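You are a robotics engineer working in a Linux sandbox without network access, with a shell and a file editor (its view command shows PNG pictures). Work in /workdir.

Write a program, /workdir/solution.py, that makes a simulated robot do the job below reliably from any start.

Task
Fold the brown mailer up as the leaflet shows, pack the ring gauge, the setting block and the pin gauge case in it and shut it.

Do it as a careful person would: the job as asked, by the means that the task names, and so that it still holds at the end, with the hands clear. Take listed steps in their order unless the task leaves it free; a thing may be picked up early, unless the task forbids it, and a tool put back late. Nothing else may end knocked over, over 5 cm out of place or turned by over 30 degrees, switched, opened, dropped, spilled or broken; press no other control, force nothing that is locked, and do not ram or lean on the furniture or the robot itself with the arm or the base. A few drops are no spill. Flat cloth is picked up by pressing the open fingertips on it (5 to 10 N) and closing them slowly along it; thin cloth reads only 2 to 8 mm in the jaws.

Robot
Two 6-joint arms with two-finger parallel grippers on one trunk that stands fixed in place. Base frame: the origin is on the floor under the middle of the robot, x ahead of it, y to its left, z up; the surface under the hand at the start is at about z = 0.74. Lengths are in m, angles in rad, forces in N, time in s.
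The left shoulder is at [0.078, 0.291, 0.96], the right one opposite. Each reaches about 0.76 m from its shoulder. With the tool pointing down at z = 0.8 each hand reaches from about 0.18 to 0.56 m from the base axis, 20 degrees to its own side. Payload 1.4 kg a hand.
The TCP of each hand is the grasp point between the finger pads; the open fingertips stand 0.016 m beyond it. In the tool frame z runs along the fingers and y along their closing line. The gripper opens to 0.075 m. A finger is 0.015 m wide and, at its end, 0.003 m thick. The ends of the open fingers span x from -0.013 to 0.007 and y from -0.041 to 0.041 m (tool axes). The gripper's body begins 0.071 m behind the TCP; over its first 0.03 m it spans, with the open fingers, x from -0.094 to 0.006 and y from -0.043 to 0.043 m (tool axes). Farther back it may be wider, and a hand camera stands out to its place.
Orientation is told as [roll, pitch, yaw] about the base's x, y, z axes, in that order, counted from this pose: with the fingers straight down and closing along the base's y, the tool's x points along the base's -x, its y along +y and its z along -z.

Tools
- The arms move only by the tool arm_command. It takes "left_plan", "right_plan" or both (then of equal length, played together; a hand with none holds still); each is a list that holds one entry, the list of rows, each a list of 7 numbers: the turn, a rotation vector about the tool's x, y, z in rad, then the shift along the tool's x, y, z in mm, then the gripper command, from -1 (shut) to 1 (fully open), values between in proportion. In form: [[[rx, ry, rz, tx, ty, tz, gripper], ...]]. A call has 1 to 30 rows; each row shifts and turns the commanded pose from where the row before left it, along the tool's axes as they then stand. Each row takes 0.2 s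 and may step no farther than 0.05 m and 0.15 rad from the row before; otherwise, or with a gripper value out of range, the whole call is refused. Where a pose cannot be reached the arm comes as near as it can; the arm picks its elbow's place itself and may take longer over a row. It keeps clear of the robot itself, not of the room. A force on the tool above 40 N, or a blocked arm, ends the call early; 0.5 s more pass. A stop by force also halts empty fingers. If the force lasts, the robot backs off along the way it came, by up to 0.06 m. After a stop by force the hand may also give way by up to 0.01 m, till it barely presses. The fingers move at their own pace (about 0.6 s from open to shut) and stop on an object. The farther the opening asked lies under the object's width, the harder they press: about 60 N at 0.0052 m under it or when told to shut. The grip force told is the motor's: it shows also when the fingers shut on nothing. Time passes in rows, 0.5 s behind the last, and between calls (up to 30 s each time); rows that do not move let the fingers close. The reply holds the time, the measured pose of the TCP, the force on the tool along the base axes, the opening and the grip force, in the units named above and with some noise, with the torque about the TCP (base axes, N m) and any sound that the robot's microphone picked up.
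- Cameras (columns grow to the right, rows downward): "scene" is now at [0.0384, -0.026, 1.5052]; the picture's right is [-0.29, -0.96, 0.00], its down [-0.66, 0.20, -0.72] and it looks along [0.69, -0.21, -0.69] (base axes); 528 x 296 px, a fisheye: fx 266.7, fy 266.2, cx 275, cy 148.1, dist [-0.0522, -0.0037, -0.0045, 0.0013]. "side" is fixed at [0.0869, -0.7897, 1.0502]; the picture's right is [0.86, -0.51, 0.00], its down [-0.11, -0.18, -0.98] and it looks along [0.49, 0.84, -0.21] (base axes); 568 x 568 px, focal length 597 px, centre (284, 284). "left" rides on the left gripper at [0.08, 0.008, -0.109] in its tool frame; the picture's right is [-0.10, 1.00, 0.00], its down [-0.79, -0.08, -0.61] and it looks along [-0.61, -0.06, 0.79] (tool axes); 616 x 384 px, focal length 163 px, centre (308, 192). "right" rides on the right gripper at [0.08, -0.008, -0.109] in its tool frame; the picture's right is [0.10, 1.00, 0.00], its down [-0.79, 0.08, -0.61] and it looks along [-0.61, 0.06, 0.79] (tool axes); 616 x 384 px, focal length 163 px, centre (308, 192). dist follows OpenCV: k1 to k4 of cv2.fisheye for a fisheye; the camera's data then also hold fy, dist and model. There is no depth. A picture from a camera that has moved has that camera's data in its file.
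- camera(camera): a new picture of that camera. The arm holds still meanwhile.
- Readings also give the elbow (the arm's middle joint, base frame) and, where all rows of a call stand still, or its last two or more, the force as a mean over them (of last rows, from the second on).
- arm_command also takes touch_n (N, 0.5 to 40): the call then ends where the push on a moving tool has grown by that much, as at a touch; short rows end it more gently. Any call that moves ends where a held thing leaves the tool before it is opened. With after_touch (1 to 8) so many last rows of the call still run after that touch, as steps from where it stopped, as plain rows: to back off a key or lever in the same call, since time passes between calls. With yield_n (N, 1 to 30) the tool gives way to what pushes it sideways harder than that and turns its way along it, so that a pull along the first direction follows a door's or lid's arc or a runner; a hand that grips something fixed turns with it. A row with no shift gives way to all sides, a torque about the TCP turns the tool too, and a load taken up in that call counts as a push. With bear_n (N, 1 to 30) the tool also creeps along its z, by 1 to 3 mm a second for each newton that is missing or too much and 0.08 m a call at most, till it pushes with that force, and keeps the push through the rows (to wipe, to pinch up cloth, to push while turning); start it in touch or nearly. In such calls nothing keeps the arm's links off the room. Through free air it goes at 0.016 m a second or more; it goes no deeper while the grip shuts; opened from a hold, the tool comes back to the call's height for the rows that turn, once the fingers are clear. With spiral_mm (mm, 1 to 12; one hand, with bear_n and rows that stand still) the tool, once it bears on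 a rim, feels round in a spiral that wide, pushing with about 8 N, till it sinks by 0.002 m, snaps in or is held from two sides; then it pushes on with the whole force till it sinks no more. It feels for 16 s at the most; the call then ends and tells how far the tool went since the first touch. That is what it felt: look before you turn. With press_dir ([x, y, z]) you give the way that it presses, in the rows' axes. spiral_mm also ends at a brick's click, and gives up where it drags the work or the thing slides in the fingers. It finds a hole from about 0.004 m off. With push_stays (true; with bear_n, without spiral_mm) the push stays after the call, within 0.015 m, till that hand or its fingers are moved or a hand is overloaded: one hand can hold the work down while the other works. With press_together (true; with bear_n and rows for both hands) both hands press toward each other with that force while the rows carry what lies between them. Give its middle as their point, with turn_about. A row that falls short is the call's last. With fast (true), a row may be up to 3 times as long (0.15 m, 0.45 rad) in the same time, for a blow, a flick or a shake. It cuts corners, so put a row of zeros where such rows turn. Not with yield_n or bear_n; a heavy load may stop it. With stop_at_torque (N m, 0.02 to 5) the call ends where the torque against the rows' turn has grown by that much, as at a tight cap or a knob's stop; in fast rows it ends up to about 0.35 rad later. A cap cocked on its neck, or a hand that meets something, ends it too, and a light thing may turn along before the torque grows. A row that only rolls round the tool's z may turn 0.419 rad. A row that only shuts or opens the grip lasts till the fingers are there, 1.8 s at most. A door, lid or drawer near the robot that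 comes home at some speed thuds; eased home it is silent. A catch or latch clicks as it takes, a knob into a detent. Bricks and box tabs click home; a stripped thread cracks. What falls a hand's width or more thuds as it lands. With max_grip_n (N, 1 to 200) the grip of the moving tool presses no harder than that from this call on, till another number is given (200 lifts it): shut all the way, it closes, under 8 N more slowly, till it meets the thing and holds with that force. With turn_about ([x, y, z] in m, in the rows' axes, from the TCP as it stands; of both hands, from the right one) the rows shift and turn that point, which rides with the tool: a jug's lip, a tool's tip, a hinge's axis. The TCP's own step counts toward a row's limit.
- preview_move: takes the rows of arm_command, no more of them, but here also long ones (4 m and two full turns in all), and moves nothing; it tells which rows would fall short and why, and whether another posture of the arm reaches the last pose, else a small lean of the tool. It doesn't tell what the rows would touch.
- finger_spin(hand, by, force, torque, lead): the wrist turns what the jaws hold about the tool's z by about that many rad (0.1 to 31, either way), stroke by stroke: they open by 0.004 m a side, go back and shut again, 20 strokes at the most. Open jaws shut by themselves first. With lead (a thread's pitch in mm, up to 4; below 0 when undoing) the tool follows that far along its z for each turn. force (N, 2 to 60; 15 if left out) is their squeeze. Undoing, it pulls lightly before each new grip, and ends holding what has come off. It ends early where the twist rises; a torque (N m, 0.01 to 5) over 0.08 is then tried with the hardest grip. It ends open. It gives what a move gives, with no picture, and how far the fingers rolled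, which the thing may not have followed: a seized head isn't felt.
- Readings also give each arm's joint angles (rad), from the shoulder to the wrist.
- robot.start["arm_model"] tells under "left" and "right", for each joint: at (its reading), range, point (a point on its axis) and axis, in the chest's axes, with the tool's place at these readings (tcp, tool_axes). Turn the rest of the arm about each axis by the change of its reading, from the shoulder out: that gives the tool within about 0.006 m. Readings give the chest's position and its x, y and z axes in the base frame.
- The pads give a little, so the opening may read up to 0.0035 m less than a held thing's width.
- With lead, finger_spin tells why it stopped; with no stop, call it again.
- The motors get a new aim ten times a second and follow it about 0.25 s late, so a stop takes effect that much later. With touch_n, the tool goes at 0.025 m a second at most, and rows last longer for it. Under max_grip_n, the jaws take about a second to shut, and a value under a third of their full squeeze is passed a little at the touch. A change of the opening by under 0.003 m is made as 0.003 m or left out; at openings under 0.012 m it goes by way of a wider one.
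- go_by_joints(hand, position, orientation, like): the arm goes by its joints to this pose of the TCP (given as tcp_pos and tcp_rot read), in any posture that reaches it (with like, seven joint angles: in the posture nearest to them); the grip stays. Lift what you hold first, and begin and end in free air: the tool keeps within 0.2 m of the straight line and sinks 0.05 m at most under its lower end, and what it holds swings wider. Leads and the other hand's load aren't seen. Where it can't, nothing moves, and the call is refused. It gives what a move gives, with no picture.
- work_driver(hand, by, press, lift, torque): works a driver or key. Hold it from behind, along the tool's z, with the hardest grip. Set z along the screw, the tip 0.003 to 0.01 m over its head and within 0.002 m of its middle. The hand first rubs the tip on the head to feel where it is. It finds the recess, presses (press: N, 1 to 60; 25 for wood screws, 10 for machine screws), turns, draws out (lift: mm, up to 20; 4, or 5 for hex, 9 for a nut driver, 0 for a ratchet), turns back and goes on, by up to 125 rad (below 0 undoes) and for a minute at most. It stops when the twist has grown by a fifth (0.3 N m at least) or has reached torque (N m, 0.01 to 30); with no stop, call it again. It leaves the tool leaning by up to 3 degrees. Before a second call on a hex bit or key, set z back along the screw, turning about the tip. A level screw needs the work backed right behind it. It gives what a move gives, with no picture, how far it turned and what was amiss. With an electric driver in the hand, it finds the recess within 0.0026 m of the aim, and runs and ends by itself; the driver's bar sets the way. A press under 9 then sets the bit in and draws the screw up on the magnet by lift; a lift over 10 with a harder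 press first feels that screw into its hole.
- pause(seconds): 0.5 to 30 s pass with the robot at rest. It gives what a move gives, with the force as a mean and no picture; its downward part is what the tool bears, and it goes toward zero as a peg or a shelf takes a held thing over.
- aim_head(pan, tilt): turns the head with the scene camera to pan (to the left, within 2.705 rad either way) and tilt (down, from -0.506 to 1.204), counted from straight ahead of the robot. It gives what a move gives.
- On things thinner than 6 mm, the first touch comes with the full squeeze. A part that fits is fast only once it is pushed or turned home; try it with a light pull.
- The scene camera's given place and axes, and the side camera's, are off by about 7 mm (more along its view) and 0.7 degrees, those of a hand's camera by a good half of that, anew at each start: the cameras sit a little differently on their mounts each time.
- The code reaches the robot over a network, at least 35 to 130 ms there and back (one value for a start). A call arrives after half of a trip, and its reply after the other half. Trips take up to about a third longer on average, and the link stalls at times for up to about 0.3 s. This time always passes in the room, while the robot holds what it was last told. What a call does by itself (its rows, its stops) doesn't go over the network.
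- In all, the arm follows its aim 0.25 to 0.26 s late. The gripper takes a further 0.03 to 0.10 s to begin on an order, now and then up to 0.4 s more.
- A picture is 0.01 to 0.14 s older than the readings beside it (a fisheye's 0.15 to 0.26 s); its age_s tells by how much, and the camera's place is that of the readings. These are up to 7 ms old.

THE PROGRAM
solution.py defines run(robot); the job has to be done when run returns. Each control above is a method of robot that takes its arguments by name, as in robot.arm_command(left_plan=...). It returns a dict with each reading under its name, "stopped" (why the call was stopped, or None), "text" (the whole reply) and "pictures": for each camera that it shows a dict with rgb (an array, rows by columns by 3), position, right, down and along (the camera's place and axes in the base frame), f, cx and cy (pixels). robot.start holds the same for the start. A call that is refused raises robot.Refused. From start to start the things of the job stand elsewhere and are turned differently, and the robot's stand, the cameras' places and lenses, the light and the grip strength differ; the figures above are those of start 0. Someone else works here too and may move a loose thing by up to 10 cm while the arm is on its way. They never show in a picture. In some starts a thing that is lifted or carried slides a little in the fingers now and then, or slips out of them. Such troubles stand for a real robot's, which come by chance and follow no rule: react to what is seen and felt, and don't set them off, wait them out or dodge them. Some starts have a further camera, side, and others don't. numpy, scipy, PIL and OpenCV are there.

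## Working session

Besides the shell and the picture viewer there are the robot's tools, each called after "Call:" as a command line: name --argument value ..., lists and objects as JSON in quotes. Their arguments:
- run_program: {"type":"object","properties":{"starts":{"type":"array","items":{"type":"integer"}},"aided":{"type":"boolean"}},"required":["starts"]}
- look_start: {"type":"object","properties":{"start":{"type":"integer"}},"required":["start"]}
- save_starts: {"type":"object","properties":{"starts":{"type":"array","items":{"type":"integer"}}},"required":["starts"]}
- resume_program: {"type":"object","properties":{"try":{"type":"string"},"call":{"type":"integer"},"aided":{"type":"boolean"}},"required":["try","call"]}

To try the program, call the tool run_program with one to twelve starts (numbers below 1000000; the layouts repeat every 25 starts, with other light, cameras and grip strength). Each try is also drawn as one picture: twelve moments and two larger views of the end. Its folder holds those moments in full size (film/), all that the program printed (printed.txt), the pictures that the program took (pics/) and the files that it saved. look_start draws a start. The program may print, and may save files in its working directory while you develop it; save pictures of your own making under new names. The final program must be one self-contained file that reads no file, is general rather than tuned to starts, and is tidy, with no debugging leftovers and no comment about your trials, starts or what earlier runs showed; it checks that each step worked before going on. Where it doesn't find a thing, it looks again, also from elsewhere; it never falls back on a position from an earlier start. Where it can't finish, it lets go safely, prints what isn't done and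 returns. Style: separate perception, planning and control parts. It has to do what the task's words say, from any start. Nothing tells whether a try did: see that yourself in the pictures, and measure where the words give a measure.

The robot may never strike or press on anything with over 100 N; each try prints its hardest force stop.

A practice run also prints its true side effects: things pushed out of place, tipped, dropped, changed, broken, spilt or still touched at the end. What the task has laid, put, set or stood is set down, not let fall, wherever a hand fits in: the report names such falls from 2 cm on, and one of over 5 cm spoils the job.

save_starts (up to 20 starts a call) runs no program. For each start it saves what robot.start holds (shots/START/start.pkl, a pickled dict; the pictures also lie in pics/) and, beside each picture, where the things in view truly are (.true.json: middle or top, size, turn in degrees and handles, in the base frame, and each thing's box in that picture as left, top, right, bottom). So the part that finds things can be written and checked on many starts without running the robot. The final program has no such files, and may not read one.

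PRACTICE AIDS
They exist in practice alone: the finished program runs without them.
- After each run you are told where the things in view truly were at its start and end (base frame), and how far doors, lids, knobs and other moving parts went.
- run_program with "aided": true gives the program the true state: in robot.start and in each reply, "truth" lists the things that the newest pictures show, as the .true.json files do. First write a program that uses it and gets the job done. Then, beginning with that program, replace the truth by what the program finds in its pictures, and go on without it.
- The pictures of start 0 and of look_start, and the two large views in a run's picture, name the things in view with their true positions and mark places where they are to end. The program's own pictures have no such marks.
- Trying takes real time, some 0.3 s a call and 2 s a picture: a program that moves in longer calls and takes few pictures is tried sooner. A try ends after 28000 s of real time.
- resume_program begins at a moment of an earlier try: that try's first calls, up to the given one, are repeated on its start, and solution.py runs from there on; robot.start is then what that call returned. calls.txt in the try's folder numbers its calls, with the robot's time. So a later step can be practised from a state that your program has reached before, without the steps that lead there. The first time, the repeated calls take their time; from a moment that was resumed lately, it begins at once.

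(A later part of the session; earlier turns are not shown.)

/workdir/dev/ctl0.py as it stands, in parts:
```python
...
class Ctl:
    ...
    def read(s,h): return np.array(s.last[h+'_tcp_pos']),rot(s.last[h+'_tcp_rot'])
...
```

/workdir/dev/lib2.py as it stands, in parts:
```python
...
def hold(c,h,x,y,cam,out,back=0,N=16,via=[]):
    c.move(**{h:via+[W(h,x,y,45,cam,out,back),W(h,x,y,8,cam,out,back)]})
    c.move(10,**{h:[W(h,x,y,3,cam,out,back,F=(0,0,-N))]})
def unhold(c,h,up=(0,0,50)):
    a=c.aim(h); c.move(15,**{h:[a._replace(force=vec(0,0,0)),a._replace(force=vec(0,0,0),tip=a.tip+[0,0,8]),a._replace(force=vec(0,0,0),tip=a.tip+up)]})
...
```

```bash
cd /workdir/dev; cat b.sh hooks.py lib2.py exp2.py
```

```text
#!/bin/bash
cd /workdir; cat src/[a-e]_*.py dev/hooks.py dev/lib2.py dev/$1 > solution.py
# ---- development hooks (never part of the final program) ----
import pickle, glob, os, sys
LOG=sys.stdout if os.environ.get('DRY') else open('log.txt','w')
def say(*a): print(*a,file=LOG,flush=True)
SHORT={'front wall':'F','back wall':'B','lid':'Lid','tuck flap':'T'}
for _s in ['left','right']:
    for _n,_k in [('front ear','fe'),('back ear','be'),('outer wall','o'),('wall top','t'),('inner wall','i'),('lid wing','w')]: SHORT[_s+' '+_n]=_s[0].upper()+_k
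def things(tr): return tr['things'] if isinstance(tr,dict) else tr
def ints(v): return '('+' '.join('%.0f'%(x+0.0) for x in np.round(v)+0.0)+')'
class Dev(Hands):
    quiet=False
    def __init__(s,robot):
        super().__init__(robot); s.log=[]; s.states=[]; s.n=0; s.ang={}; s.box=None; s.st=None; s.tag=''; s.extra={}; s.items={}
        s.see(s.reply); s.resumed=False
        if s.reply['time']>0:
            q=s.q(); best=None
            for f in sorted(glob.glob('/workdir/runs/*/states.pkl'))[::-1]:
                for st in pickle.load(open(f,'rb')):
                    if 'arms' in st and abs(st['time']-s.reply['time'])<0.06 and np.abs(st['q']-q).max()<0.01: best=st
                if best: break
            if best:
                for h,(o,c,a,l) in best['arms'].items(): A=s.arms[h]; A.offsets,A.command,A.aim,A.lead=o,Frame(*c),Way(*a),l
                s.frame=Frame(*best['frame']); s.ang={**best['ang'],**s.ang}; s.extra=best['extra']; s.n=best['n']; s.resumed=True; say('restored',f,s.n)
            else: say('NOT restored')
    def q(s): return np.r_[s.reply['left_joint angles'],s.reply['right_joint angles']]
    def see(s,r):
        tr=r.get('truth')
        if not tr: return
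        T={t['name']:t for t in things(tr)}; s.T=T
        for n,k in SHORT.items():
            if 'brown mailer '+n in T: s.ang[k]=T['brown mailer '+n]['now']
        seen={k for n,k in SHORT.items() if 'brown mailer '+n in T}
        s.items.update({n:T[n] for n in ('ring gauge','setting block','pin gauge case') if n in T})
        m=T.get('brown mailer'); out=''
        if m:
            s.box=(m['centre'][0]*1000,m['centre'][1]*1000,(m['yaw']+180)%180-90); out='box %s z%.0f t%.0f '%(ints(s.box),m['centre'][2]*1000-741,m['tilt'])
        out+=' '.join('%s=%.0f'%(k,v) for k,v in s.ang.items() if abs(v)>0.6 and k in seen)
        if out!=s.st and not s.quiet: say('       ',out); s.st=out
    def keep(s):
        s.states.append(dict(time=s.reply['time'],q=s.q(),n=s.n,frame=tuple(s.frame),ang=dict(s.ang),extra=pickle.loads(pickle.dumps(s.extra)),arms={h:(A.offsets.copy(),tuple(A.command),tuple(A.aim),A.lead) for h,A in s.arms.items()}))
    def play(s,path,options):
        for i in range(0,len(path),30):
            try: super().play(path[i:i+30],options)
            finally:
                s.n+=1; r=s.reply
                if not s.quiet: say('#%d %.0fs %s'%(s.n,r['time'],s.tag),*['| %s %s err%s F%s w%.1f'%(h[0],ints(s.aim(h).tip),ints(s.tip(h)-s.aim(h).tip),ints(s.force(h)),s.width(h)) for h in path[0]])
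                odd=[l for l in r['text'].split('\n') if not l.startswith(('time','left_','right_','chest','head pan','left joints','right joints','truth'))]
                if odd or r['stopped']: say('   !!',r['stopped'],odd)
                s.see(r); s.keep()
    def snap(s,*cams):
        for cam in cams:
            r=s.robot.camera(camera=cam); s.n+=1; say('#%d pic'%s.n,cam); s.see(r)
            s.log.append(dict(kind='pic',n=s.n,cam=cam,pic=r['pictures'][cam],truth=r.get('truth'),ang=dict(s.ang),box=s.box,tag=s.tag,frame=tuple(s.frame),offsets={h:A.offsets.copy() for h,A in s.arms.items()},reply={k:v for k,v in s.reply.items() if k!='pictures'}))
    def head(s,pan,tilt):
        s.reply=s.robot.aim_head(pan=pan,tilt=tilt); s.n+=1; s.keep()
    def reframe(s):
        if s.box: s.frame=flat_frame(*s.box)
    def expect(s,**k): pass
    def draw(s): pass
    def save(s): pickle.dump(s.log,open('log.pkl','wb')); pickle.dump(s.states,open('states.pkl','wb'))
OFF2={'left':vec(0.4,1.0,-1.6,1.9,2.3,-0.9),'right':vec(1.,-0.5,1.1,-2.1,1.7,0.7)}
def run(robot):
    c=(Dry if os.environ.get('DRY') else Dev)(robot)
    if not c.resumed:
        for h,A in c.arms.items(): A.offsets=OFF2[h]; A.restart(c.reply,75)
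    try: experiment(c)
    except Trouble as e: say('TROUBLE',e); c.snap('left','right','side')
    finally: c.save()
def W(h,x,y,z,cam=180,out=0,back=0,w=0,F=(0,0,0)):
    s=SIDE[h]; return Way(vec(x,s*y,z),attitude(h,cam,out,back),w,vec(F[0],s*F[1],F[2]))
def drag(c,goal,x=0,y=130,out=10):
    c.tag='drag'
    c.move(**{h:[W(h,x,y,60,160,out),W(h,x,y,8,160,out)] for h in SIDE})
    way={h:W(h,x,y,3,160,out,F=(0,0,-4)) for h in SIDE}
    c.move(10,**{h:[way[h]] for h in SIDE})
    t0={h:c.tip(h) for h in SIDE}; old=c.frame; c.frame=goal; c.move(6,**{h:[way[h]] for h in SIDE})
    for k in range(3):
        miss={h:(t0[h]-c.tip(h))*[1,1,0] for h in SIDE}
        if max(np.linalg.norm(m) for m in miss.values())<3: break
        way={h:way[h]._replace(tip=way[h].tip+miss[h]) for h in SIDE}; c.move(4,**{h:[way[h]] for h in SIDE})
    c.move(10,**{h:[W(h,x,y,3,160,out,F=(0,0,-4)),W(h,x,y,8,160,out),W(h,x,y,50,160,out)] for h in SIDE})
    c.reframe()
def arcx(h,hinge,u,y,th,r,cam,out,back,Ft=0,Fr=0,w=0,dz=0):
    n=vec(-u*sin(th),0,cos(th)); e=vec(u*cos(th),0,sin(th)); p=vec(hinge,y,1.4+dz)+r*e-np.interp(th,[0,60,120,180],[1.4,4,3,1.4])*n
    return W(h,*p,cam,out,back,w,n*Ft-e*Fr)
def I(t,*tab): return np.interp(t,tab[0::2],tab[1::2])
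def hold(c,h,x,y,cam,out,back=0,N=16,via=[]):
    c.move(**{h:via+[W(h,x,y,45,cam,out,back),W(h,x,y,8,cam,out,back)]})
    c.move(10,**{h:[W(h,x,y,3,cam,out,back,F=(0,0,-N))]})
def unhold(c,h,up=(0,0,50)):
    a=c.aim(h); c.move(15,**{h:[a._replace(force=vec(0,0,0)),a._replace(force=vec(0,0,0),tip=a.tip+[0,0,8]),a._replace(force=vec(0,0,0),tip=a.tip+up)]})
def edge_lift(c,h,hinge,u,L,cam,top,name,Fr=8.5,lean=7,w=70,gap=6,Ft=2.,curve=0):
    # hinge: point on the hinge line; u: flat direction of the flap (box frame)
    u=vec(*u,0); up=vec(0,0,1); R=Rotation.from_rotvec(np.radians(lean)*np.cross(up,u)).as_matrix()@attitude(h,cam)
    off=(-u*cos(lean)+up*sin(lean))*w/2
    def P(th,r,Fz=0,Fr=0,Ft=0,dz=0):
        e=u*cos(th)+up*sin(th); n=up*cos(th)-u*sin(th)
        return Way(vec(*hinge,dz)+r*e+off,R,w,n*Ft-e*Fr-up*Fz)
    c.move(**{h:[P(0,L+gap,dz=60),P(0,L+gap,dz=8)]})
    c.move(5,**{h:[P(0,L+gap),P(0,L+gap,4)]+[P(0,L+gap*(1-k),4,Fr*k) for k in np.linspace(0,1,9)[1:]]+[P(0,L,4,Fr)]*2}); c.draw()
    c.move(5,**{h:[P(0,L,2,Fr),P(0,L,0,Fr),P(0,L,0,Fr)]+[P(t,L,0,Fr,Ft*t/15) for t in np.arange(2,15,2)]})
    c.expect(**{name:top}); c.move(5,**{h:[P(t,L-curve*(t/top)**2,0,I(t,20,Fr,50,4),I(t,15,Ft,60,Ft*1.3)) for t in np.arange(17,top+1,3)]}); c.draw()
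    return P
def back1(c):
    c.tag='back1'; H,K='right','left'
    c.move(left=[W(K,60,150,90,90)]); hold(c,H,-15,-40,110,35,10)
    P=edge_lift(c,K,(61.5,128),(1,0),70.5,90,56,'B',gap=8); c.snap('side')
    c.expect(B=22); c.move(8,left=[P(t,70.5,0,3,1) for t in (45,35,25)]+[P(25,75),P(25,76,dz=15),P(25,70,dz=70)])
    unhold(c,H); c.reframe()
def back2(c):
    c.tag='back2'; H,K='right','left'
    c.move(left=[W(K,100,200,120,130,20),W(K,120,200,70,180,60)])
    hold(c,H,0,65,150,45,20)
    def P(t,y,out,Ft=0,r=62): return arcx(K,61.5,1,y,t,r,180,out,0,Ft)
    c.move(10,left=[W(K,122,180,45,180,62),W(K,122,135,22,180,64),W(K,122,92,12,180,64)]); c.draw(); c.snap('side')
    for t0,t1 in [(20,50),(50,90),(90,140)]:
        c.expect(B=t1); c.move(6,left=[P(t,I(t,20,92,60,80),I(t,20,66,45,72,90,60,140,45),I(t,20,0,40,1.5,140,3),I(t,20,62,90,58)) for t in np.arange(t0+5,t1+1,5)]); c.draw()
    c.snap('side')
    unhold(c,H,(-30,-130,30))
    c.expect(B=178); c.move(6,left=[P(t,80,I(t,140,45,175,30),I(t,140,3,180,7),58) for t in np.arange(145,181,5)]); c.draw(); c.snap('side')
    c.expect(B=88); c.move(10,left=[P(t,80,I(t,90,60,175,30),0,58) for t in np.arange(180,74,-7)]+[W(K,85,200,70,180,60)]); c.snap('side'); c.reframe()
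def experiment(c):
    c.frame=flat_frame(389.4,30.8,1.95); drag(c,flat_frame(365,0,0)); back1(c); back2(c)
```

```bash
cd /workdir/dev; cat dry.py geo.py last.sh sheet.py
```

```text
import os,sys,pickle; os.environ['DRY']='1'
import geo; from scipy.spatial import cKDTree; from PIL import Image
exec(open('/workdir/solution.py').read())
IMS=[]
class Dry(Dev):
    def __init__(s,robot): super().__init__(robot); s.to={}; s.box=None; s.pts={}
    def tip(s,h): return s.aim(h).tip
    def expect(s,**k): s.to=k
    def snap(s,*c): pass
    def head(s,*a): pass
    def save(s): pass
    def reframe(s): s.frame=flat_frame(*[float(v) for v in os.environ.get('BOX','360 0 0').split()])
    def play(s,path,options):
        worst={}; a0=dict(s.ang)
        def note(k,v,i,info=''):
            if k not in worst or v<worst[k][0]: worst[k]=(v,i,info)
        for i,pt in enumerate(path):
            for k,v in s.to.items(): s.ang[k]=a0.get(k,0)+(v-a0.get(k,0))*(i+1)/len(path)
            for h,w in pt.items():
                row=s.arms[h].row(w); q,m=s.arms[h].joints(w); note('ik '+h[0],m,i,ints(q))
                if np.linalg.norm(row[:3])>0.149 or np.linalg.norm(row[3:6])>49: note('ROW',-1,i,str(np.round(row,2)))
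            for h,A in s.arms.items():
                if h in pt or h not in s.pts: s.pts[h]=geo.hand(h,np.radians(A.joints(A.aim)[0]),A.aim.width)
            P={h:np.vstack(v[1:]) for h,v in s.pts.items()}; name=lambda h,j:ints(s.pts[h][0][j]) if j<len(s.pts[h][0]) else 'arm'
            d,k=cKDTree(P['left']).query(P['right'],distance_upper_bound=40); j=d.argmin()
            if np.isfinite(d[j]): note('hands',d[j],i,name('left',k[j])+name('right',j))
            for h in pt:
                t=s.pts[h][0]; far=np.r_[t[:,2]<-12,np.ones(len(s.pts[h][2]),bool)]; idx=np.where(far)[0]; Q=P[h][far]
                note('table '+h[0],Q[:,2].min()+4,i,name(h,idx[Q[:,2].argmin()]))
                d=np.hypot(np.maximum(Q[:,0]-160,0),np.maximum(np.abs(Q[:,2]-130)-25,0))+1e3*(Q[:,2]>200); note('beam '+h[0],d.min(),i,name(h,idx[d.argmin()]))
                for n,(d,j) in geo.panel_dist(Q,s.ang,s.frame.p,s.frame.R).items(): note(n+' '+h[0],d+6,i,name(h,idx[j]))
        s.to={}; s.n+=1
        bad=['%s %.0f@%d%s'%(k,v-(0 if k[:2] in('ik','ha','be','RO') else 4 if k[:2]=='ta' else 6),i,info) for k,(v,i,info) in worst.items() if v<(5 if k[:2]=='ik' else 13)]
        if bad: say('%d %s [%d]:'%(s.n,s.tag,len(path)),'; '.join(bad))
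    def draw(s):
        Hs=geo.scene({h:np.radians(A.joints(A.aim)[0]) for h,A in s.arms.items()},{h:A.aim.width for h,A in s.arms.items()},s.ang,s.frame.p,s.frame.R)
        az,el=[float(v) for v in os.environ.get('VIEW','150 25').split()]
        if os.environ.get('DRAW'): im=geo.draw(Hs,az,el,s.frame.point([0,0,100]),0.75,(440,360)); cv2.putText(im,'%d %s'%(s.n,s.tag),(4,14),0,0.45,(0,0,0)); IMS.append(im)
class Fake: start=pickle.load(open('/workdir/shots/2/start.pkl','rb'))
Fake.start.pop('truth',None)
run(Fake)
if IMS:
    while len(IMS)%4: IMS.append(IMS[0]*0)
    Image.fromarray(np.vstack([np.hstack(IMS[i:i+4]) for i in range(0,len(IMS),4)])).save('/tmp/a.png')
"""Development-only geometry: clearances and drawings (mm, base frame, z=0 table)."""
import numpy as np, cv2
from scipy.spatial import cKDTree, ConvexHull
from kin import *
def hullpts(V,ds=6):
    V=np.array(V,float); H=ConvexHull(V); out=[V]
    for t in H.simplices:
        a,b,c=V[t]; n=int(max(np.linalg.norm(b-a),np.linalg.norm(c-a),np.linalg.norm(c-b))/ds)+1
        u,v=np.meshgrid(np.arange(n+1),np.arange(n+1)); m=u+v<=n
        out.append(a+np.outer(u[m]/n,b-a)+np.outer(v[m]/n,c-a))
    P=np.vstack(out); _,i=np.unique((P/(ds*0.7)).round(),axis=0,return_index=True)
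    return np.vstack([V,P[i]])
def boxv(x,y,z): return [(a,b,c) for a in x for b in y for c in z]
def cyl(cx,r,z): return [(cx+r*np.cos(a),r*np.sin(a),c) for a in np.arange(10)*0.628 for c in z]
FING=[[(7,0,16),(7,3,16),(-7,0,16),(-7,3,16),(7,0,-18),(7,9,-18),(-35,0,-18),(-35,7,-18)],
      [(7,0,-18),(7,9,-18),(-35,0,-18),(-35,7,-18),(7,0,-55),(7,23,-55),(-45,0,-29),(-45,8,-29),(-60,0,-55),(-60,23,-55)],
      [(-45,0,-29),(-45,8,-29),(-70,0,-46),(-70,18,-46),(-92,0,-55),(-92,23,-55),(-92,0,-64),(-92,23,-64),(7,0,-64),(7,23,-64),(7,23,-55),(7,0,-55)]]
BODY=[boxv((6,-94),(-43,43),(-71,-88)),cyl(-44,29,(-88,-190)),boxv((-72,-94),(-15,15),(-88,-110)),boxv((-15,80),(-5,5),(-116,-126))]
CAM=[(80+a,b,-118+c) for a,c in [(17,3),(-3,17),(-17,-3),(3,-17)] for b in (-20,20)]
FP=np.vstack([hullpts(f,4) for f in FING]); BP=np.vstack([hullpts(b) for b in BODY+[CAM]])
SPH=np.array([(np.cos(a)*np.sin(b),np.sin(a)*np.sin(b),np.cos(b)) for b in np.linspace(0.2,2.94,7) for a in np.arange(10)*0.628])
def arm_hulls(h,q):
    s=SIDE[h]; Z=Rz(-s*q[0]); o=np.array([60,300*s,220.]); P=lambda r,z:o+Z@[r*1000,0,z*1000]
    r,z=L0+L1*np.sin(q[1]),L1*np.cos(q[1]); E=P(r,z); r+=L2*np.sin(q[1]+q[2]-A2); z+=L2*np.cos(q[1]+q[2]-A2); J4=P(r,z)
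    th=q[1]+q[2]+q[3]; W=P(r+L3*np.sin(th),z+L3*np.cos(th)); ax=Z@[np.cos(th),0,-np.sin(th)]
    return [np.vstack([a+ra*SPH,b+rb*SPH]) for a,b,ra,rb in [(o,E,40,40),(E+[0,0,40],J4,35,36),(J4,W-ax*45,36,32),(W,W-ax*45,30,32)]]
def hand(h,q,w,dense=True):
    p,R=fk(h,q); p=(p-[0,0,0.74])*1000
    if dense:
        tool=np.vstack([FP+[0,w/2,0],(FP+[0,w/2,0])*[1,-1,1],BP]); A=arm_hulls(h,q)
        arm=np.vstack([a[:70]*(1-u)+a[70:]*u for a in A[1:] for u in np.linspace(0,1,9 if a is A[1] else 4)])
        return tool,p+tool@R.T,arm
    Hs=[(np.array(f,float)+[0,w/2,0])*[1,s,1] for f in FING for s in (1,-1)]+[np.array(b,float) for b in BODY+[CAM]]
    return [p+v@R.T for v in Hs]+arm_hulls(h,q)[1:]
# panels: name: parent, hinge point, hinge axis, outline (flat)
def panels():
    T={'base':(None,None,None,[(-61.5,-103.3),(61.5,-103.3),(61.5,103.3),(-61.5,103.3)]),
       'F':('base',(-61.5,0),(0,1),[(-61.5,-100),(-61.5,100),(-134.5,100),(-134.5,-100)]),
       'B':('base',(61.5,0),(0,-1),[(61.5,-100),(134.6,-100),(134.6,100),(61.5,100)]),
       'Lid':('B',(134.6,0),(0,-1),[(134.6,-92),(253.5,-92),(253.5,92),(134.6,92)]),
       'T':('Lid',(253.5,0),(0,-1),[(253.5,-88),(303,-88),(316,-83),(321,-70),(321,70),(316,83),(303,88),(253.5,88)])}
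    for k,s in (('L',1),('R',-1)):
        m=lambda P,sx=1:[(x*sx,y*s) for x,y in P]; ear=[(63.5,100),(132,100),(131.5,136),(117,159.5),(67,159.5),(63.5,156)]
        T[k+'fe']=('F',(0,100*s),(s,0),m(ear,-1)); T[k+'be']=('B',(0,100*s),(s,0),m(ear))
        T[k+'o']=('base',(0,103.3*s),(s,0),m([(-63,103.3),(63,103.3),(63,176.3),(-63,176.3)]))
        T[k+'t']=(k+'o',(0,176.3*s),(s,0),m([(-60,176.3),(60,176.3),(60,183.1),(-60,183.1)]))
        T[k+'i']=(k+'t',(0,183.1*s),(s,0),m([(-59.5,183.1),(59.5,183.1),(55.5,254),(-55.5,254)]))
        T[k+'w']=('Lid',(0,92*s),(s,0),m([(136.5,92),(246,92),(223,157.5),(189,157.5),(165,142),(148,124),(140,111),(136.5,100)]))
    return T
PAN=panels()
def frames(ang):
    Fr={'base':(np.eye(3),np.zeros(3))}
    for n,(par,pt,ax,_) in PAN.items():
        if par is None: continue
        R0,t0=Fr[par]; R=Rot.from_rotvec(np.radians(ang.get(n,0))*np.array([*ax,0.])).as_matrix(); c=np.array([*pt,1.4])
        Fr[n]=(R0@R,t0+R0@(c-R@c))
    return Fr
def panel_dist(P,ang,o,B):
    P=(P-o)@B; out={}
    for n,(R,t) in frames(ang).items():
        Q=(P-t)@R; poly=np.array(PAN[n][3],float); a=poly; e=np.roll(poly,-1,0)-a
        near=np.where((np.abs(Q[:,2])<45)&(Q[:,:2]>poly.min(0)-45).all(1)&(Q[:,:2]<poly.max(0)+45).all(1))[0]
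        if not len(near): continue
        Q=Q[near]; d=Q[:,None,:2]-a; u=np.clip((d*e).sum(2)/(e*e).sum(1),0,1); D=np.linalg.norm(d-u[...,None]*e,axis=2).min(1)
        cr=e[:,0]*d[...,1]-e[:,1]*d[...,0]; D[(cr>0).all(1)|(cr<0).all(1)]=0
        D=np.hypot(D,Q[:,2]-1.4)-1.4; k=D.argmin(); out[n]=(D[k],near[k])
    return out
def beam_dist(P):
    return np.hypot(np.maximum(P[:,0]-130,0),np.maximum(np.abs(P[:,2]-130)-25,0)).min()
def draw(hulls,az,el,ctr,scale=0.9,size=(520,440)):
    a,e=np.radians([az,el]); v=np.array([np.cos(a)*np.cos(e),np.sin(a)*np.cos(e),np.sin(e)]); r=np.cross([0,0,1],v); r/=np.linalg.norm(r); u=np.cross(v,r)
    im=np.full((size[1],size[0],3),235,np.uint8); zb=np.full(size[::-1],-1e9); Y,X=np.mgrid[:size[1],:size[0]]
    for V,col in hulls:
        V=np.array(V,float)-ctr; S=np.c_[size[0]/2+scale*V@r,size[1]/2-scale*V@u,V@v]; H=ConvexHull(V)
        for t,eq in zip(H.simplices,H.equations):
            n=eq[:3]
            if n@v<1e-3: continue
            m=np.zeros(size[::-1],np.uint8); cv2.fillConvexPoly(m,(S[t,:2]*16).astype(np.int32),1,shift=4); m=m>0
            z=(-eq[3]-(X[m]-size[0]/2)/scale*(n@r)+(Y[m]-size[1]/2)/scale*(n@u))/(n@v); z=np.clip(z,S[t,2].min(),S[t,2].max()); k=z>zb[m]
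            zb[Y[m][k],X[m][k]]=z[k]; im[Y[m][k],X[m][k]]=np.array(col)*(0.6+0.4*(n@(v*0.5+u*0.7+r*0.5)))
    return im
def scene(qs,ws,ang,o,B):
    Hs=[(boxv((60,130),(-380,380),(105,155)),(90,90,90))]
    for h,col in (('left',(110,140,230)),('right',(110,210,130))): Hs+=[(v,col) for v in hand(h,qs[h],ws[h],False)]
    for n,(R,t) in frames(ang).items():
        V=np.array([(*p,z) for p in PAN[n][3] for z in (0,2.8)]); Hs.append(((V@R.T+t)@B.T+o,(230,180,110) if len(n)!=2 and n[-1]!='e' else (215,150,90)))
    return Hs
#!/bin/bash
d=$(ls -d /workdir/runs/* | tail -1); echo $d; cat $d/log.txt; tail -5 $d/printed.txt
import sys,glob,os
from PIL import Image, ImageDraw
# usage: sheet.py [run] [cols] [first] [last] [scale]
a=sys.argv[1:]
d=sorted(glob.glob('/workdir/runs/*'))[-1] if not a or a[0]=='-' else sorted(glob.glob('/workdir/runs/'+a[0]+'*'))[0]
cols=int(a[1]) if len(a)>1 else 3
fs=[f for f in sorted(glob.glob(d+'/pics/*.png')) if not os.path.basename(f).startswith('000')]
if len(a)>2: fs=eval('fs[%s]'%a[2]) if ',' not in a[2] else [fs[int(i)] for i in a[2].split(',') if i]
sc=float(a[3]) if len(a)>3 else 1
w,h=int(616*sc),int(384*sc)
W=Image.new('RGB',(w*cols,h*((len(fs)+cols-1)//cols)))
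for k,f in enumerate(fs):
    im=Image.open(f).convert('RGB')
    if im.size==(568,568): im=im.crop((0,184,568,568)) if os.environ.get('CROP','1')=='1' else im.resize((384,384))
    im=im.resize((int(im.size[0]*sc),int(im.size[1]*sc)),Image.LANCZOS); ImageDraw.Draw(im).text((3,3),os.path.basename(f)[:-4],fill=(255,255,0)); W.paste(im,(w*(k%cols),h*(k//cols)))
W.save('/tmp/a.png'); print(d,len(fs))
```

View /workdir/start0/pics/000_side.png

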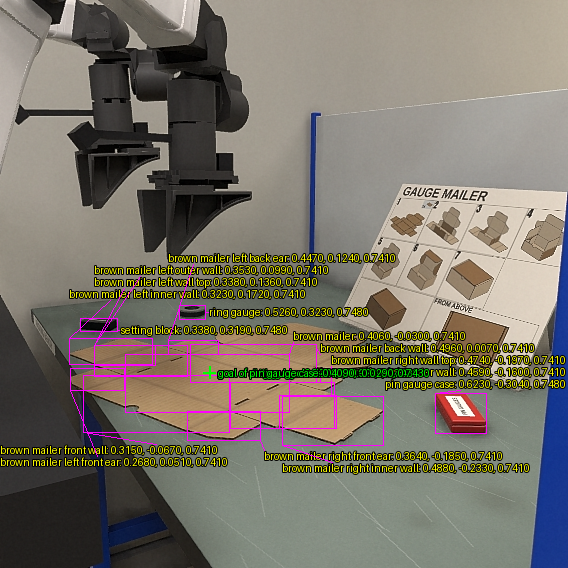

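```bash
cd /workdir/dev; cat flatfit.py calfit.py cam.py layouts.py; cat /workdir/shots/0/pics/000_scene.true.json | head -c 3500
```

```text
import numpy as np, cv2, pickle
from scipy.spatial.transform import Rotation as Rot
from scipy.ndimage import map_coordinates
from scipy.optimize import least_squares
from cam import *
HALF=np.array([(-134.5,10),(-134.5,100),(-131.5,136),(-117,159.5),(-67,159.5),(-63.5,156),(-63,161),(-63,178),(-59.5,179),(-59.5,183),(-55.5,254),(55.5,254),(59.5,183),(59.5,179),(63,178),(63,161),(63.5,156),(67,159.5),(117,159.5),(131.5,136),(134.5,100),(136.5,100),(140,111),(148,124),(165,142),(189,157.5),(223,157.5),(246,93),(253.5,92),(253.5,88),(303,88),(316,83),(321,70),(321,0)],float)/1000
def outline(H): return np.vstack([H,H[-2::-1]*[1,-1]])
def samples(poly,ds=0.005,closed=False):
    P=[];N=[]
    for a,b in zip(poly[:-1],poly[1:]):
        L=np.linalg.norm(b-a)
        if L<0.012: continue
        n=int(L/ds); t=(b-a)/L
        for u in (np.arange(n)+0.5)/n:
            if min(u,1-u)*L<0.002: continue
            P.append(a+(b-a)*u);N.append([-t[1],t[0]])
    return np.array(P),np.array(N)
def brown(rgb):
    f=cv2.GaussianBlur(rgb.astype(np.float32),(0,0),0.6)+8
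    return np.log(f[...,0]/f[...,1])+0.3*np.log(f[...,1]/f[...,2])
def moved(c,x):
    d=dict(c); R=Rot.from_rotvec(x[3:]).as_matrix()
    d['position']=c['position']+x[:3]
    for k in ['right','down','along']: d[k]=R@c[k]
    return d
def fit(c,origin,yaw,H=HALF,z=0.7428):
    P,N=samples(outline(H)); Rm=Rot.from_euler('z',yaw).as_matrix()
    P=np.c_[P,0*P[:,0]]@Rm.T+[origin[0],origin[1],z]; N=np.c_[N,0*N[:,0]]@Rm.T
    B=brown(c['rgb']); G=c['rgb'].astype(np.float32).mean(2); x=np.zeros(6); h,w=B.shape
    T=np.cross(N,[0,0,1])
    for rng_ in [25,18,12,8,5,3,3]:
        d=moved(c,x); uv=project(d,P); t=project(d,P+T*1e-3)-uv; t/=np.linalg.norm(t,axis=1)[:,None]+1e-12; n=np.c_[-t[:,1],t[:,0]]
        n*=np.sign(((project(d,P+N*1e-3)-uv)*n).sum(1))[:,None]
        s=np.arange(-rng_-2,rng_+2.01,0.5); S=uv[:,None]+n[:,None]*s[None,:,None]
        co=[S[...,1]-0.5,S[...,0]-0.5]
        v=map_coordinates(B,co,order=1,cval=np.nan); g=map_coordinates(G,co,order=1,cval=0)
        e=np.nan_to_num(v[:,:-6]-v[:,6:]); e[(g[:,6:]<0.5*g[:,:-6])]=0
        k=e.argmax(1); ii=np.arange(len(k)); ok=(e[ii,k]>0.12)&(k>0)&(k<e.shape[1]-1)&((P-d['position'])@d['along']>0.02)
        k=np.clip(k,1,e.shape[1]-2); a,b,cc=e[ii,k-1],e[ii,k],e[ii,k+1]
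        off=s[3:-3][k]+0.5*np.clip(0.5*(a-cc)/(a-2*b+cc-1e-9),-1,1)
        Q=(uv+n*off[:,None])[ok]
        if ok.sum()<20: return None
        r=least_squares(lambda x:np.r_[((project(moved(c,x),P[ok])-Q)*n[ok]).sum(1),x[:3]*30,x[3:]*5],x,loss='cauchy',f_scale=max(0.5,rng_/5),x_scale=[.01]*3+[.03]*3)
        x=r.x
    res=r.fun[:-6]
    return x,ok.sum(),np.median(np.abs(res))
def truepose(things):
    T={t['name'][13:]:t for t in things if t['name'].startswith('brown mailer')}
    ref={'':(0,0),'front wall':(-98,0),'back wall':(98.2,0),'left inner wall':(0,219),'right inner wall':(0,-219),'left outer wall':(0,139.9),'right outer wall':(0,-139.9),'left wall top':(0,180),'right wall top':(0,-180),'left front ear':(-96.7,127.6),'right front ear':(-96.7,-127.6),'left back ear':(96.6,127.7),'right back ear':(96.6,-127.7)}
    A=np.array([ref[k] for k in T if k in ref])/1000;B=np.array([T[k]['centre'][:2] for k in T if k in ref])
    a=A-A.mean(0);b=B-B.mean(0); yaw=np.arctan2((a[:,0]*b[:,1]-a[:,1]*b[:,0]).sum(),(a*b).sum())
    R=np.array([[np.cos(yaw),-np.sin(yaw)],[np.sin(yaw),np.cos(yaw)]])
    return B.mean(0)-R@A.mean(0),yaw
if __name__=='__main__':
    import sys
    acc=[]
    for run in ['005_start2','005_start3']:
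        L=pickle.load(open(f'../runs/{run}/log.pkl','rb')); pics=[l for l in L if l['kind']=='pic']
        th=pics[0]['truth']; o,yaw=truepose(th['things'] if isinstance(th,dict) else th); out=[]
        for l in pics:
            r=fit(l['pic'],o,yaw)
            if r is None: print('none'); continue
            x,n,res=r; out.append((l,x,n,res))
            if len(sys.argv)>1: print(l['cam'],(x[:3]*1000).round(1),np.degrees(x[3:]).round(1),n,round(res,2))
            if l['cam']!='scene' and res<0.6:
                d=moved(l['pic'],x); im=rectify(d,o,yaw,(-0.15,0.34),(-0.27,0.27),0.0005,0.7428)[:980,:1080].astype(np.float32)
                wimg=dict(d); hh,ww=d['rgb'].shape[:2]; U,V=np.meshgrid(np.arange(ww),np.arange(hh)); ray=d['along']+((U-308)/163)[...,None]*d['right']+((V-192)/163)[...,None]*d['down']
                wimg['rgb']=((np.maximum(-ray[...,2],0)**3/(d['position'][2]-0.74)**2)**2*cv2.erode((d['rgb'].mean(2)>75).astype(np.uint8),np.ones((5,5)))).astype(np.float32)
                wt=np.maximum(rectify(wimg,o,yaw,(-0.15,0.34),(-0.27,0.27),0.0005,0.7428)[:980,:1080],0); acc.append((im,wt))
        pickle.dump((o,yaw,out),open(f'fit_{run}.pkl','wb'))
    M=sum(a*w[...,None] for a,w in acc)/(sum(w for a,w in acc)[...,None]+1e-9); np.save('mean.npy',M)
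    M=np.ascontiguousarray(M.clip(0,255).astype(np.uint8))
    for p in outline(HALF): cv2.circle(M,(int(round((0.27-p[1])*2000)),int(round((0.34-p[0])*2000))),2,(255,0,0),-1)
    Image.fromarray(M).save('/tmp/a.png')
from flatfit import *
from kin import *
import sys
def campose(c): return c['position'],np.c_[c['right'],c['down'],c['along']]
def gravity(h,q):
    # rough joint torques from point masses
    s=SIDE[h]
    def pts(q):
        p,R=fk(h,q); z1=0.264*np.cos(q[1]); z2=z1+L2*np.cos(q[1]+q[2]-A2); z3=z2+L3*np.cos(q[1]+q[2]+q[3])
        return 9.81*(1.4*z1/2+1.0*(z1+z2)/2+0.47*z2+0.4*z3+0.75*(p+R@[-0.04,0,-0.1])[2])
    return np.array([(pts(q+1e-4*e)-pts(q))/1e-4 for e in np.eye(6)])
for run in sys.argv[1:]:
    o,yaw,out=pickle.load(open(f'fit_{run}.pkl','rb'))
    for h in SIDE:
        D=[]
        for l,x,n,res in out:
            if l['cam']!=h or res>0.5: continue
            r=l['reply']; p,R=np.array(r[h+'_tcp_pos']),rot(r[h+'_tcp_rot']); q=ik(h,p,R)[0]; qc=ik(h,*l['cmd'][h])[0]
            cp,cR=campose(l['pic']); tp,tR=campose(moved(l['pic'],x))
            D.append((q,qc,R.T@(cp-p),R.T@cR,tp,tR,gravity(h,q)))
        mp=np.mean([d[2] for d in D],0); mR=Rot.from_matrix([d[3] for d in D]).mean().as_matrix()
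        def resid(x,mode):
            E=[]
            for q,qc,_,_,tp,tR,g in D:
                dq=x[:6].copy()
                if mode>=1: dq-=x[12:18]*g
                if mode>=2: dq-=x[18:24]*np.tanh((qc-q)/0.003)
                if mode>=3: dq-=x[24:30]*np.tanh(g/0.05)
                p,R=fk(h,q+dq); cp=p+R@(mp+x[6:9]); cR=R@Rot.from_rotvec(x[9:12]).as_matrix()@mR
                # error at fingertip and in angle
                tip=cR.T@(p-cp); E.append(np.r_[(tp+tR@tip-p)*1000,np.degrees(Rot.from_matrix(tR@cR.T).as_rotvec())*3])
            return np.array(E)
        print(run,h,len(D),mp.round(4),'raw',resid(np.zeros(30),0).mean(0).round(1),resid(np.zeros(30),0).std(0).round(1))
        for mode in range(4):
            r=least_squares(lambda x:np.r_[resid(x,mode).ravel(),x[:6]/0.05,x[6:9]/0.004,x[9:12]/0.008,x[12:]/0.05],np.zeros(30),loss='soft_l1',f_scale=1.5)
            x=r.x; print('  ',mode,resid(x,mode).std(0).round(2),'off',np.degrees(x[:6]).round(1),'mnt',(x[6:9]*1000).round(1),np.degrees(x[9:12]).round(1),*[np.degrees(x[12+6*i:18+6*i]).round(2) for i in range(mode)])
        G=np.array([d[6] for d in D]); E=np.array([d[0]-d[1] for d in D]); print('   track mean',np.degrees(E.mean(0)).round(2),'std',np.degrees(E.std(0)).round(2),'max',np.degrees(abs(E).max(0)).round(2),'grav',G.mean(0).round(1),G.std(0).round(1))
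import numpy as np, json, cv2
from PIL import Image
def load(path):
    c=json.load(open(path+'.json')); c={k:(np.array(v) if isinstance(v,list) else v) for k,v in c.items()}
    c['rgb']=np.array(Image.open(path+'.png').convert('RGB')); return c
def project(c,P):
    P=np.asarray(P,float)-c['position']
    x,y,z=P@c['right'],P@c['down'],P@c['along']
    if c.get('model')=='fisheye':
        r=np.hypot(x,y)+1e-12; th=np.arctan2(r,z); k=c['dist']; t2=th*th
        d=th*(1+t2*(k[0]+t2*(k[1]+t2*(k[2]+t2*k[3]))))
        return np.stack([c['cx']+c['f']*d*x/r,c['cy']+c['fy']*d*y/r],-1)
    z=np.maximum(z,1e-4)
    return np.stack([c['cx']+c['f']*x/z,c['cy']+c['f']*y/z],-1)
def rectify(c,origin,yaw,xr,yr,res=0.001,z=0.743):
    xs=np.arange(xr[1],xr[0],-res); ys=np.arange(yr[1],yr[0],-res)
    X,Y=np.meshgrid(xs,ys,indexing='ij')
    P=np.stack([origin[0]+np.cos(yaw)*X-np.sin(yaw)*Y,origin[1]+np.sin(yaw)*X+np.cos(yaw)*Y,z+0*X],-1)
    uv=project(c,P).astype(np.float32)-0.5
    return cv2.remap(c['rgb'],uv[...,0],uv[...,1],cv2.INTER_CUBIC)
import json,glob,numpy as np,pickle
from flatfit import *
def layout(k):
    T={}
    for f in glob.glob(f'/workdir/shots/{k}/pics/*.true.json'):
        for t in json.load(open(f))['things']: T[t['name']]=t
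    o,yaw=truepose(list(T.values()))
    return o,yaw,T
if __name__=='__main__':
  ims=[]
  for k in range(25):
    o,yaw,T=layout(k); R=np.array([[np.cos(yaw),-np.sin(yaw)],[np.sin(yaw),np.cos(yaw)]])
    s='%2d (%.3f %.3f) %4.0f '%(k,*o,np.degrees(yaw))
    for n in ['ring gauge','setting block','pin gauge case']:
        if n in T: s+=' %s %s'%(n[:4],(R.T@(np.array(T[n]['centre'][:2])-o)*1000).round().astype(int))
    print(s,[n for n in T if not n.startswith('brown') and n not in['ring gauge','setting block','pin gauge case']])
    c=load(f'/workdir/shots/{k}/pics/000_scene')
    im=rectify(c,(0,0),0,(0.1,0.95),(-0.65,0.65),0.0035,0.741).copy()
    P=outline(HALF)@R.T+o
    cv2.polylines(im,[np.c_[(0.65-P[:,1])/0.0035,(0.95-P[:,0])/0.0035].astype(np.int32)],True,(255,0,0))
    for n in ['ring gauge','setting block','pin gauge case']:
        if n in T: p=T[n]['centre']; cv2.circle(im,(int((0.65-p[1])/0.0035),int((0.95-p[0])/0.0035)),8,(255,255,0))
    cv2.putText(im,str(k),(5,20),0,0.7,(0,255,0),2)
    ims.append(im)
  W=np.vstack([np.hstack(ims[i:i+5]) for i in range(0,25,5)]); Image.fromarray(W).save('/tmp/a.png')
{"time_s": 0.0, "things": [{"name": "brown mailer", "centre": [0.406, -0.03, 0.741], "size": [0.206, 0.123, 0.003], "yaw": -68.0, "tilt": 0, "foot_top_z": [0.74, 0.743], "box": [203, 221, 278, 282]}, {"name": "ring gauge", "centre": [0.526, 0.323, 0.748], "size": [0.052, 0.052, 0.016], "yaw": -11.0, "tilt": 0, "foot_top_z": [0.74, 0.756]}, {"name": "brown mailer inside", "top": [0.409, -0.029, 0.743], "size": [0.162, 0.096], "yaw": -68.0}, {"name": "setting block", "centre": [0.338, 0.319, 0.748], "size": [0.06, 0.028, 0.016], "yaw": -43.0, "tilt": 0, "foot_top_z": [0.74, 0.756], "box": [130, 274, 153, 296]}, {"name": "pin gauge case", "centre": [0.623, -0.304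, 0.748], "size": [0.085, 0.04, 0.016], "yaw": 59.0, "tilt": 0, "foot_top_z": [0.74, 0.756]}, {"name": "brown mailer front wall", "centre": [0.315, -0.067, 0.741], "moves": "turns", "axis": [-0.38, 0.93, 0.0], "pivot": [0.349, -0.054, 0.741], "now": 0.0, "shut_open": [90.0, 0.0], "box": [226, 245, 296, 299]}, {"name": "brown mailer right front ear", "centre": [0.364, -0.185, 0.741], "handles": [[0.376, -0.204, 0.741]], "moves": "turns", "axis": [-0.93, -0.38, 0.0], "pivot": [0.352, -0.16, 0.741], "now": -0.0, "shut_open": [90.0, 0.0], "box": [285, 235, 305, 260]}, {"name": "brown mailer left inner wall", "centre": [0.323, 0.172, 0.741], "handles": [[0.312, 0.199, 0.741]], "moves": "turns", "axis": [0.93, 0.38, 0.0], "pivot": [0.336, 0.139, 0.741], "now": 0.0, "shut_open": [90.0, 0.0], "box": [165, 261, 206, 306]}, {"name": "brown mailer left wall top", "centre": [0.338, 0.136, 0.741], "moves": "turns", "axis": [0.93, 0.38, 0.0], "pivot": [0.339, 0.133, 0.741], "now": 0.0, "shut_open": [90.0, 0.0], "box": [185, 263, 206, 293]}, {"name": "brown mailer right outer wall", "centre": [0.459, -0.16, 0.741], "moves": "turns", "axis": [-0.93, -0.38, 0.0], "pivot": [0.445, -0.126, 0.741], "now": -0.0, "shut_open": [90.0, 0.0], "box": [262, 221, 299, 238]}, {"name": "brown mailer left front ear", "centre": [0.268, 0.051, 0.741], "handles": [[0.263, 0.073, 0.741]], "moves": "turns", "axis": [0.93, 0.38, 0.0], "pivot": [0.276, 0.025, 0.741], "now": -0.0, "shut_open": [90.0, 0.0], "box": [213, 280, 242, 305]}, {"name": "brown mailer left outer wall", "centre": [0.353, 0.099, 0.741], "moves": "turns", "axis": [0.93, 0.38, 0.0], "pivot": [0.366, 0.065, 0.741], "now": 0.0, "shut_open": [90.0, 0.0], "box": [184, 249, 228, 295]}, {"name": "brown mailer right wall top", "centre": [0.474, -0.197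, 0.741], "moves": "turns", "axis": [-0.93, -0.38, 0.0], "pivot": [0.472, -0.194, 0.741], "now": 0.0, "shut_open": [90.0, 0.0]}, {"name": "brown mailer back wall", "centre": [0.496, 0.007, 0.741], "moves": "turns", "axis": [0.38, -0.93, 0.0], "pivot": [0.462, -0.007, 0.741], "now": -0.0, "shut_open": [90.0, 0.0], "box": [193, 208, 250, 253]}, {"name": "brown mailer left back ear", "centre": [0.447, 0.124, 0.741], "handles": [[0.435, 0.143, 0.741]], "moves": "turns", "axis": [0.93, 0.38, 0.0], "pivot": [0.459, 0.099, 0.741], "now": 0.0, "shut_open": [90.0, 0.0], "box": [183, 234, 206, 260]}, {"name": "brown mailer right inner wall", "centre": [0.488, -0.233, 0.741], "handles": [[0.499, -0.259, 0.741]], "moves": "turns", "axis": [-0.93, -0.38, 0.0], "pivot": [0.475, -0.2, 0.741], "now": 0.0, "shut_open": [90.0, 0.0], "box": [288, 196, 314, 229]}]}
```

```bash
cd /workdir/dev; python3 - <<'E'
s=open('exp2.py').read()
s=s.replace("hold(c,H,-15,-40,110,35,10)","hold(c,H,-15,-20,110,38,10)").replace("70.5,90,56,'B'","70.5,90,50,'B'")
s=s.replace("unhold(c,H,(-30,-130,30))","unhold(c,H,(0,-200,15))")
open('exp2.py','w').write(s)
E
./b.sh exp2.py; BOX="365 0 0" DRAW=1 VIEW="60 25" python3 dry.py
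```

```text
11 back1 [12]: hands 13@9(-92 -58 -55)(-94 -23 -71); Lw l 6@11(5 43 -12)
12 back1 [16]: hands 13@0(-92 -58 -55)(-94 -23 -71); Lid l -1@4(-40 44 -25); Lw l -1@5(-25 44 -22)
17 back2 [15]: Lbe l -1@12(7 10 -20); Lw l -1@13(-28 -8 -20)
18 back2 [8]: Lbe l -1@5(7 17 -38); Lw l -1@1(-53 -18 -47)
19 back2 [8]: B l 4@6(1 0 -12); Lbe l -1@7(4 9 -18); Lw l -1@7(4 -9 -18)
20 back2 [10]: B l 4@0(1 0 -12); Lid l 6@1(5 -8 -12); Lbe l -1@1(5 8 -12); Lw l -1@0(7 -9 -48)
21 back2 [21]: B r -1@7(-23 0 -18); Lid r -1@0(-22 10 -40); Rbe r -1@7(-24 -5 -18); Rw r -1@9(-3 39 -71)
```

Call:
run_program --starts '[2]' --aided true

```text
start 2: the program ran to its end; ended at 70 s after 30 calls; force stops 0; side effects: none; picture: runs/020_start2/film.png
truly, at the start (base frame, m): brown mailer middle [0.389, 0.031, 0.741], turned -88.0 degrees; ring gauge middle [0.727, 0.368, 0.748], turned -105.0 degrees; brown mailer inside top [0.393, 0.031, 0.743], turned -88.0 degrees; setting block middle [0.535, 0.274, 0.748], turned 149.0 degrees; pin gauge case middle [0.511, -0.377, 0.748], turned -105.0 degrees; brown mailer right front ear middle [0.297, -0.1, 0.741], turned to -0.0 degrees (shut 90.0, open 0.0); brown mailer front wall middle [0.292, 0.027, 0.741], turned to 0.0 degrees (shut 90.0, open 0.0); brown mailer right outer wall middle [0.394, -0.109, 0.741], turned to -0.0 degrees (shut 90.0, open 0.0); brown mailer right wall top middle [0.396, -0.149, 0.741], turned to 0.0 degrees (shut 90.0, open 0.0); brown mailer right inner wall middle [0.397, -0.188, 0.741], turned to 0.0 degrees (shut 90.0, open 0.0); brown mailer right back ear middle [0.491, -0.093, 0.741], turned to 0.0 degrees (shut 90.0, open 0.0); brown mailer left front ear middle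 [0.288, 0.155, 0.741], turned to -0.0 degrees (shut 90.0, open 0.0); brown mailer back wall middle [0.488, 0.034, 0.741], turned to -0.0 degrees (shut 90.0, open 0.0); brown mailer left inner wall middle [0.382, 0.25, 0.741], turned to 0.0 degrees (shut 90.0, open 0.0); brown mailer left outer wall middle [0.385, 0.171, 0.741], turned to 0.0 degrees (shut 90.0, open 0.0); brown mailer left wall top middle [0.383, 0.211, 0.741], turned to 0.0 degrees (shut 90.0, open 0.0)
truly, at the end (base frame, m): brown mailer middle [0.371, 0.002, 0.741], turned -88.0 degrees; ring gauge middle [0.727, 0.368, 0.748], turned -105.0 degrees; brown mailer inside top [0.375, 0.002, 0.743], turned -88.0 degrees; setting block middle [0.535, 0.274, 0.748], turned 149.0 degrees; pin gauge case middle [0.511, -0.377, 0.748], turned -105.0 degrees; brown mailer right inner wall middle [0.379, -0.217, 0.742], turned to -0.0 degrees (shut 90.0, open 0.0); brown mailer right wall top middle [0.378, -0.178, 0.742], turned to 0.1 degrees (shut 90.0, open 0.0); brown mailer left inner wall middle [0.363, 0.221, 0.742], turned to -0.0 degrees (shut 90.0, open 0.0); brown mailer left back ear middle [0.463, 0.133, 0.742], turned to 0.9 degrees (shut 90.0, open 0.0); brown mailer left wall top middle [0.365, 0.182, 0.742], turned to 0.1 degrees (shut 90.0, open 0.0); brown mailer left outer wall middle [0.366, 0.142, 0.742], turned to 0.0 degrees (shut 90.0, open 0.0); brown mailer right outer wall middle [0.376, -0.138, 0.742], turned to 0.0 degrees (shut 90.0, open 0.0); brown mailer left lid wing middle [0.561, 0.128, 0.742], turned to -0.0 degrees (shut 90.0, open 0.0); brown mailer right front ear middle [0.279, -0.129, 0.742], turned to 0.0 degrees (shut 90.0, open 0.0); brown mailer right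 back ear middle [0.472, -0.122, 0.742], turned to 0.0 degrees (shut 90.0, open 0.0); brown mailer left front ear middle [0.27, 0.126, 0.742], turned to 0.0 degrees (shut 90.0, open 0.0)
truly, parts that move: brown mailer right front ear turns from 90 (shut) to 0 (open) degrees: -0 at the start, -0 to -0 on the way, 0 at the end; brown mailer front wall turns from 90 (shut) to 0 (open) degrees: 0 at the start, 0 to 0.3 on the way, 0.3 at the end; brown mailer right outer wall turns from 90 (shut) to 0 (open) degrees: -0 at the start, -0 to 0.4 on the way, 0 at the end; brown mailer right wall top turns from 90 (shut) to 0 (open) degrees: 0 at the start, 0 to 0.1 on the way, 0.1 at the end; brown mailer right inner wall turns from 90 (shut) to 0 (open) degrees: 0 at the start, 0 to 0 on the way, -0 at the end; brown mailer right back ear turns from 90 (shut) to 0 (open) degrees: 0 at the start, 0 to 0 on the way, 0 at the end; brown mailer left front ear turns from 90 (shut) to 0 (open) degrees: -0 at the start, -0 to -0 on the way, 0 at the end; brown mailer back wall turns from 90 (shut) to 0 (open) degrees: -0 at the start, -0 to 0.7 on the way, 0.2 at the end
```

```bash
cd /workdir/dev; ./last.sh; python3 sheet.py - 3 : 0.9
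```

```text
/workdir/runs/020_start2
        box (389 31 2) z0 t0 
#1 4s drag | l (0 130 8) err(-4 0 -1) F(1 0 2) w0.0 | r (0 -130 8) err(-3 -2 -2) F(-1 -1 2) w0.0
#2 5s drag | l (0 130 3) err(-6 1 -1) F(1 1 8) w0.0 | r (0 -130 3) err(-4 -3 -1) F(0 0 8) w0.0
#3 7s drag | l (0 130 3) err(4 11 0) F(2 2 5) w0.0 | r (0 -130 3) err(10 9 0) F(3 2 2) w0.0
        box (378 15 1) z0 t0 
#4 9s drag | l (-10 120 3) err(7 9 0) F(3 1 6) w0.0 | r (-14 -142 3) err(10 9 -1) F(4 2 2) w0.0
        box (368 4 0) z0 t0 
#5 11s drag | l (0 130 50) err(1 1 0) F(1 -1 -2) w0.0 | r (0 -130 50) err(-1 3 2) F(0 0 -2) w0.0
#6 14s back1 | l (60 150 90) err(0 0 -3) F(4 -2 -1) w0.0
#7 17s back1 | r (-15 20 8) err(-2 -1 0) F(0 0 2) w0.0
        box (369 4 0) z1 t0 
#8 19s back1 | r (-15 20 3) err(-7 -7 -6) F(-5 -8 32) w0.0
        box (369 4 0) z0 t0 
#9 20s back1 | l (105 128 12) err(0 -1 -2) F(-1 0 2) w70.0
#10 24s back1 | l (97 128 4) err(0 -4 -3) F(10 1 7) w70.7
#11 26s back1 | l (95 128 21) err(-7 -2 -15) F(8 2 -1) w70.9
        box (368 5 1) z0 t0 Lbe=2
#12 29s back1 | l (72 128 58) err(-35 9 -14) F(6 -2 -1) w70.0
        box (366 8 2) z0 t0 B=1 Lbe=1
#13 pic side
#14 33s back1 | l (90 128 104) err(-2 -2 -3) F(1 0 -2) w70.0
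#15 36s back1 | r (-15 20 53) err(-3 3 2) F(0 0 -2) w0.0
        box (366 9 2) z0 t0 Lbe=1 Lid=-1
#16 40s back2 | l (120 200 70) err(-2 0 -2) F(1 0 1) w0.0
        box (366 9 2) z0 t0 Lbe=1
#17 42s back2 | r (0 -65 8) err(-3 -2 -1) F(-1 0 2) w0.0
#18 44s back2 | r (0 -65 3) err(-8 -3 -4) F(-1 -6 25) w0.0
#19 48s back2 | l (122 92 12) err(-5 0 -4) F(-1 1 1) w0.0
        box (366 9 2) z0 t0 Lbe=1 Lid=-1
#20 pic side
#21 50s back2 | l (103 83 45) err(-6 -3 1) F(3 1 -2) w0.0
#22 52s back2 | l (65 80 59) err(-18 -1 -6) F(3 1 -2) w0.0
        box (366 9 2) z0 t0 Lbe=1
#23 55s back2 | l (19 80 41) err(-22 5 -15) F(3 1 0) w0.0
#24 pic side
#25 60s back2 | r (0 -265 18) err(0 -1 0) F(-1 1 0) w0.0
#26 62s back2 | l (4 80 3) err(-21 9 -2) F(-4 5 15) w0.0
        box (367 6 2) z0 t0 Lbe=1
#27 pic side
#28 69s back2 | l (85 191 69) err(-1 0 -2) F(-3 -3 0) w0.0
        box (371 2 2) z0 t0 Lbe=1
#29 70s back2 | l (85 200 70) err(0 -1 -2) F(-3 -3 0) w0.0
#30 pic side
/workdir/runs/020_start2 5
```

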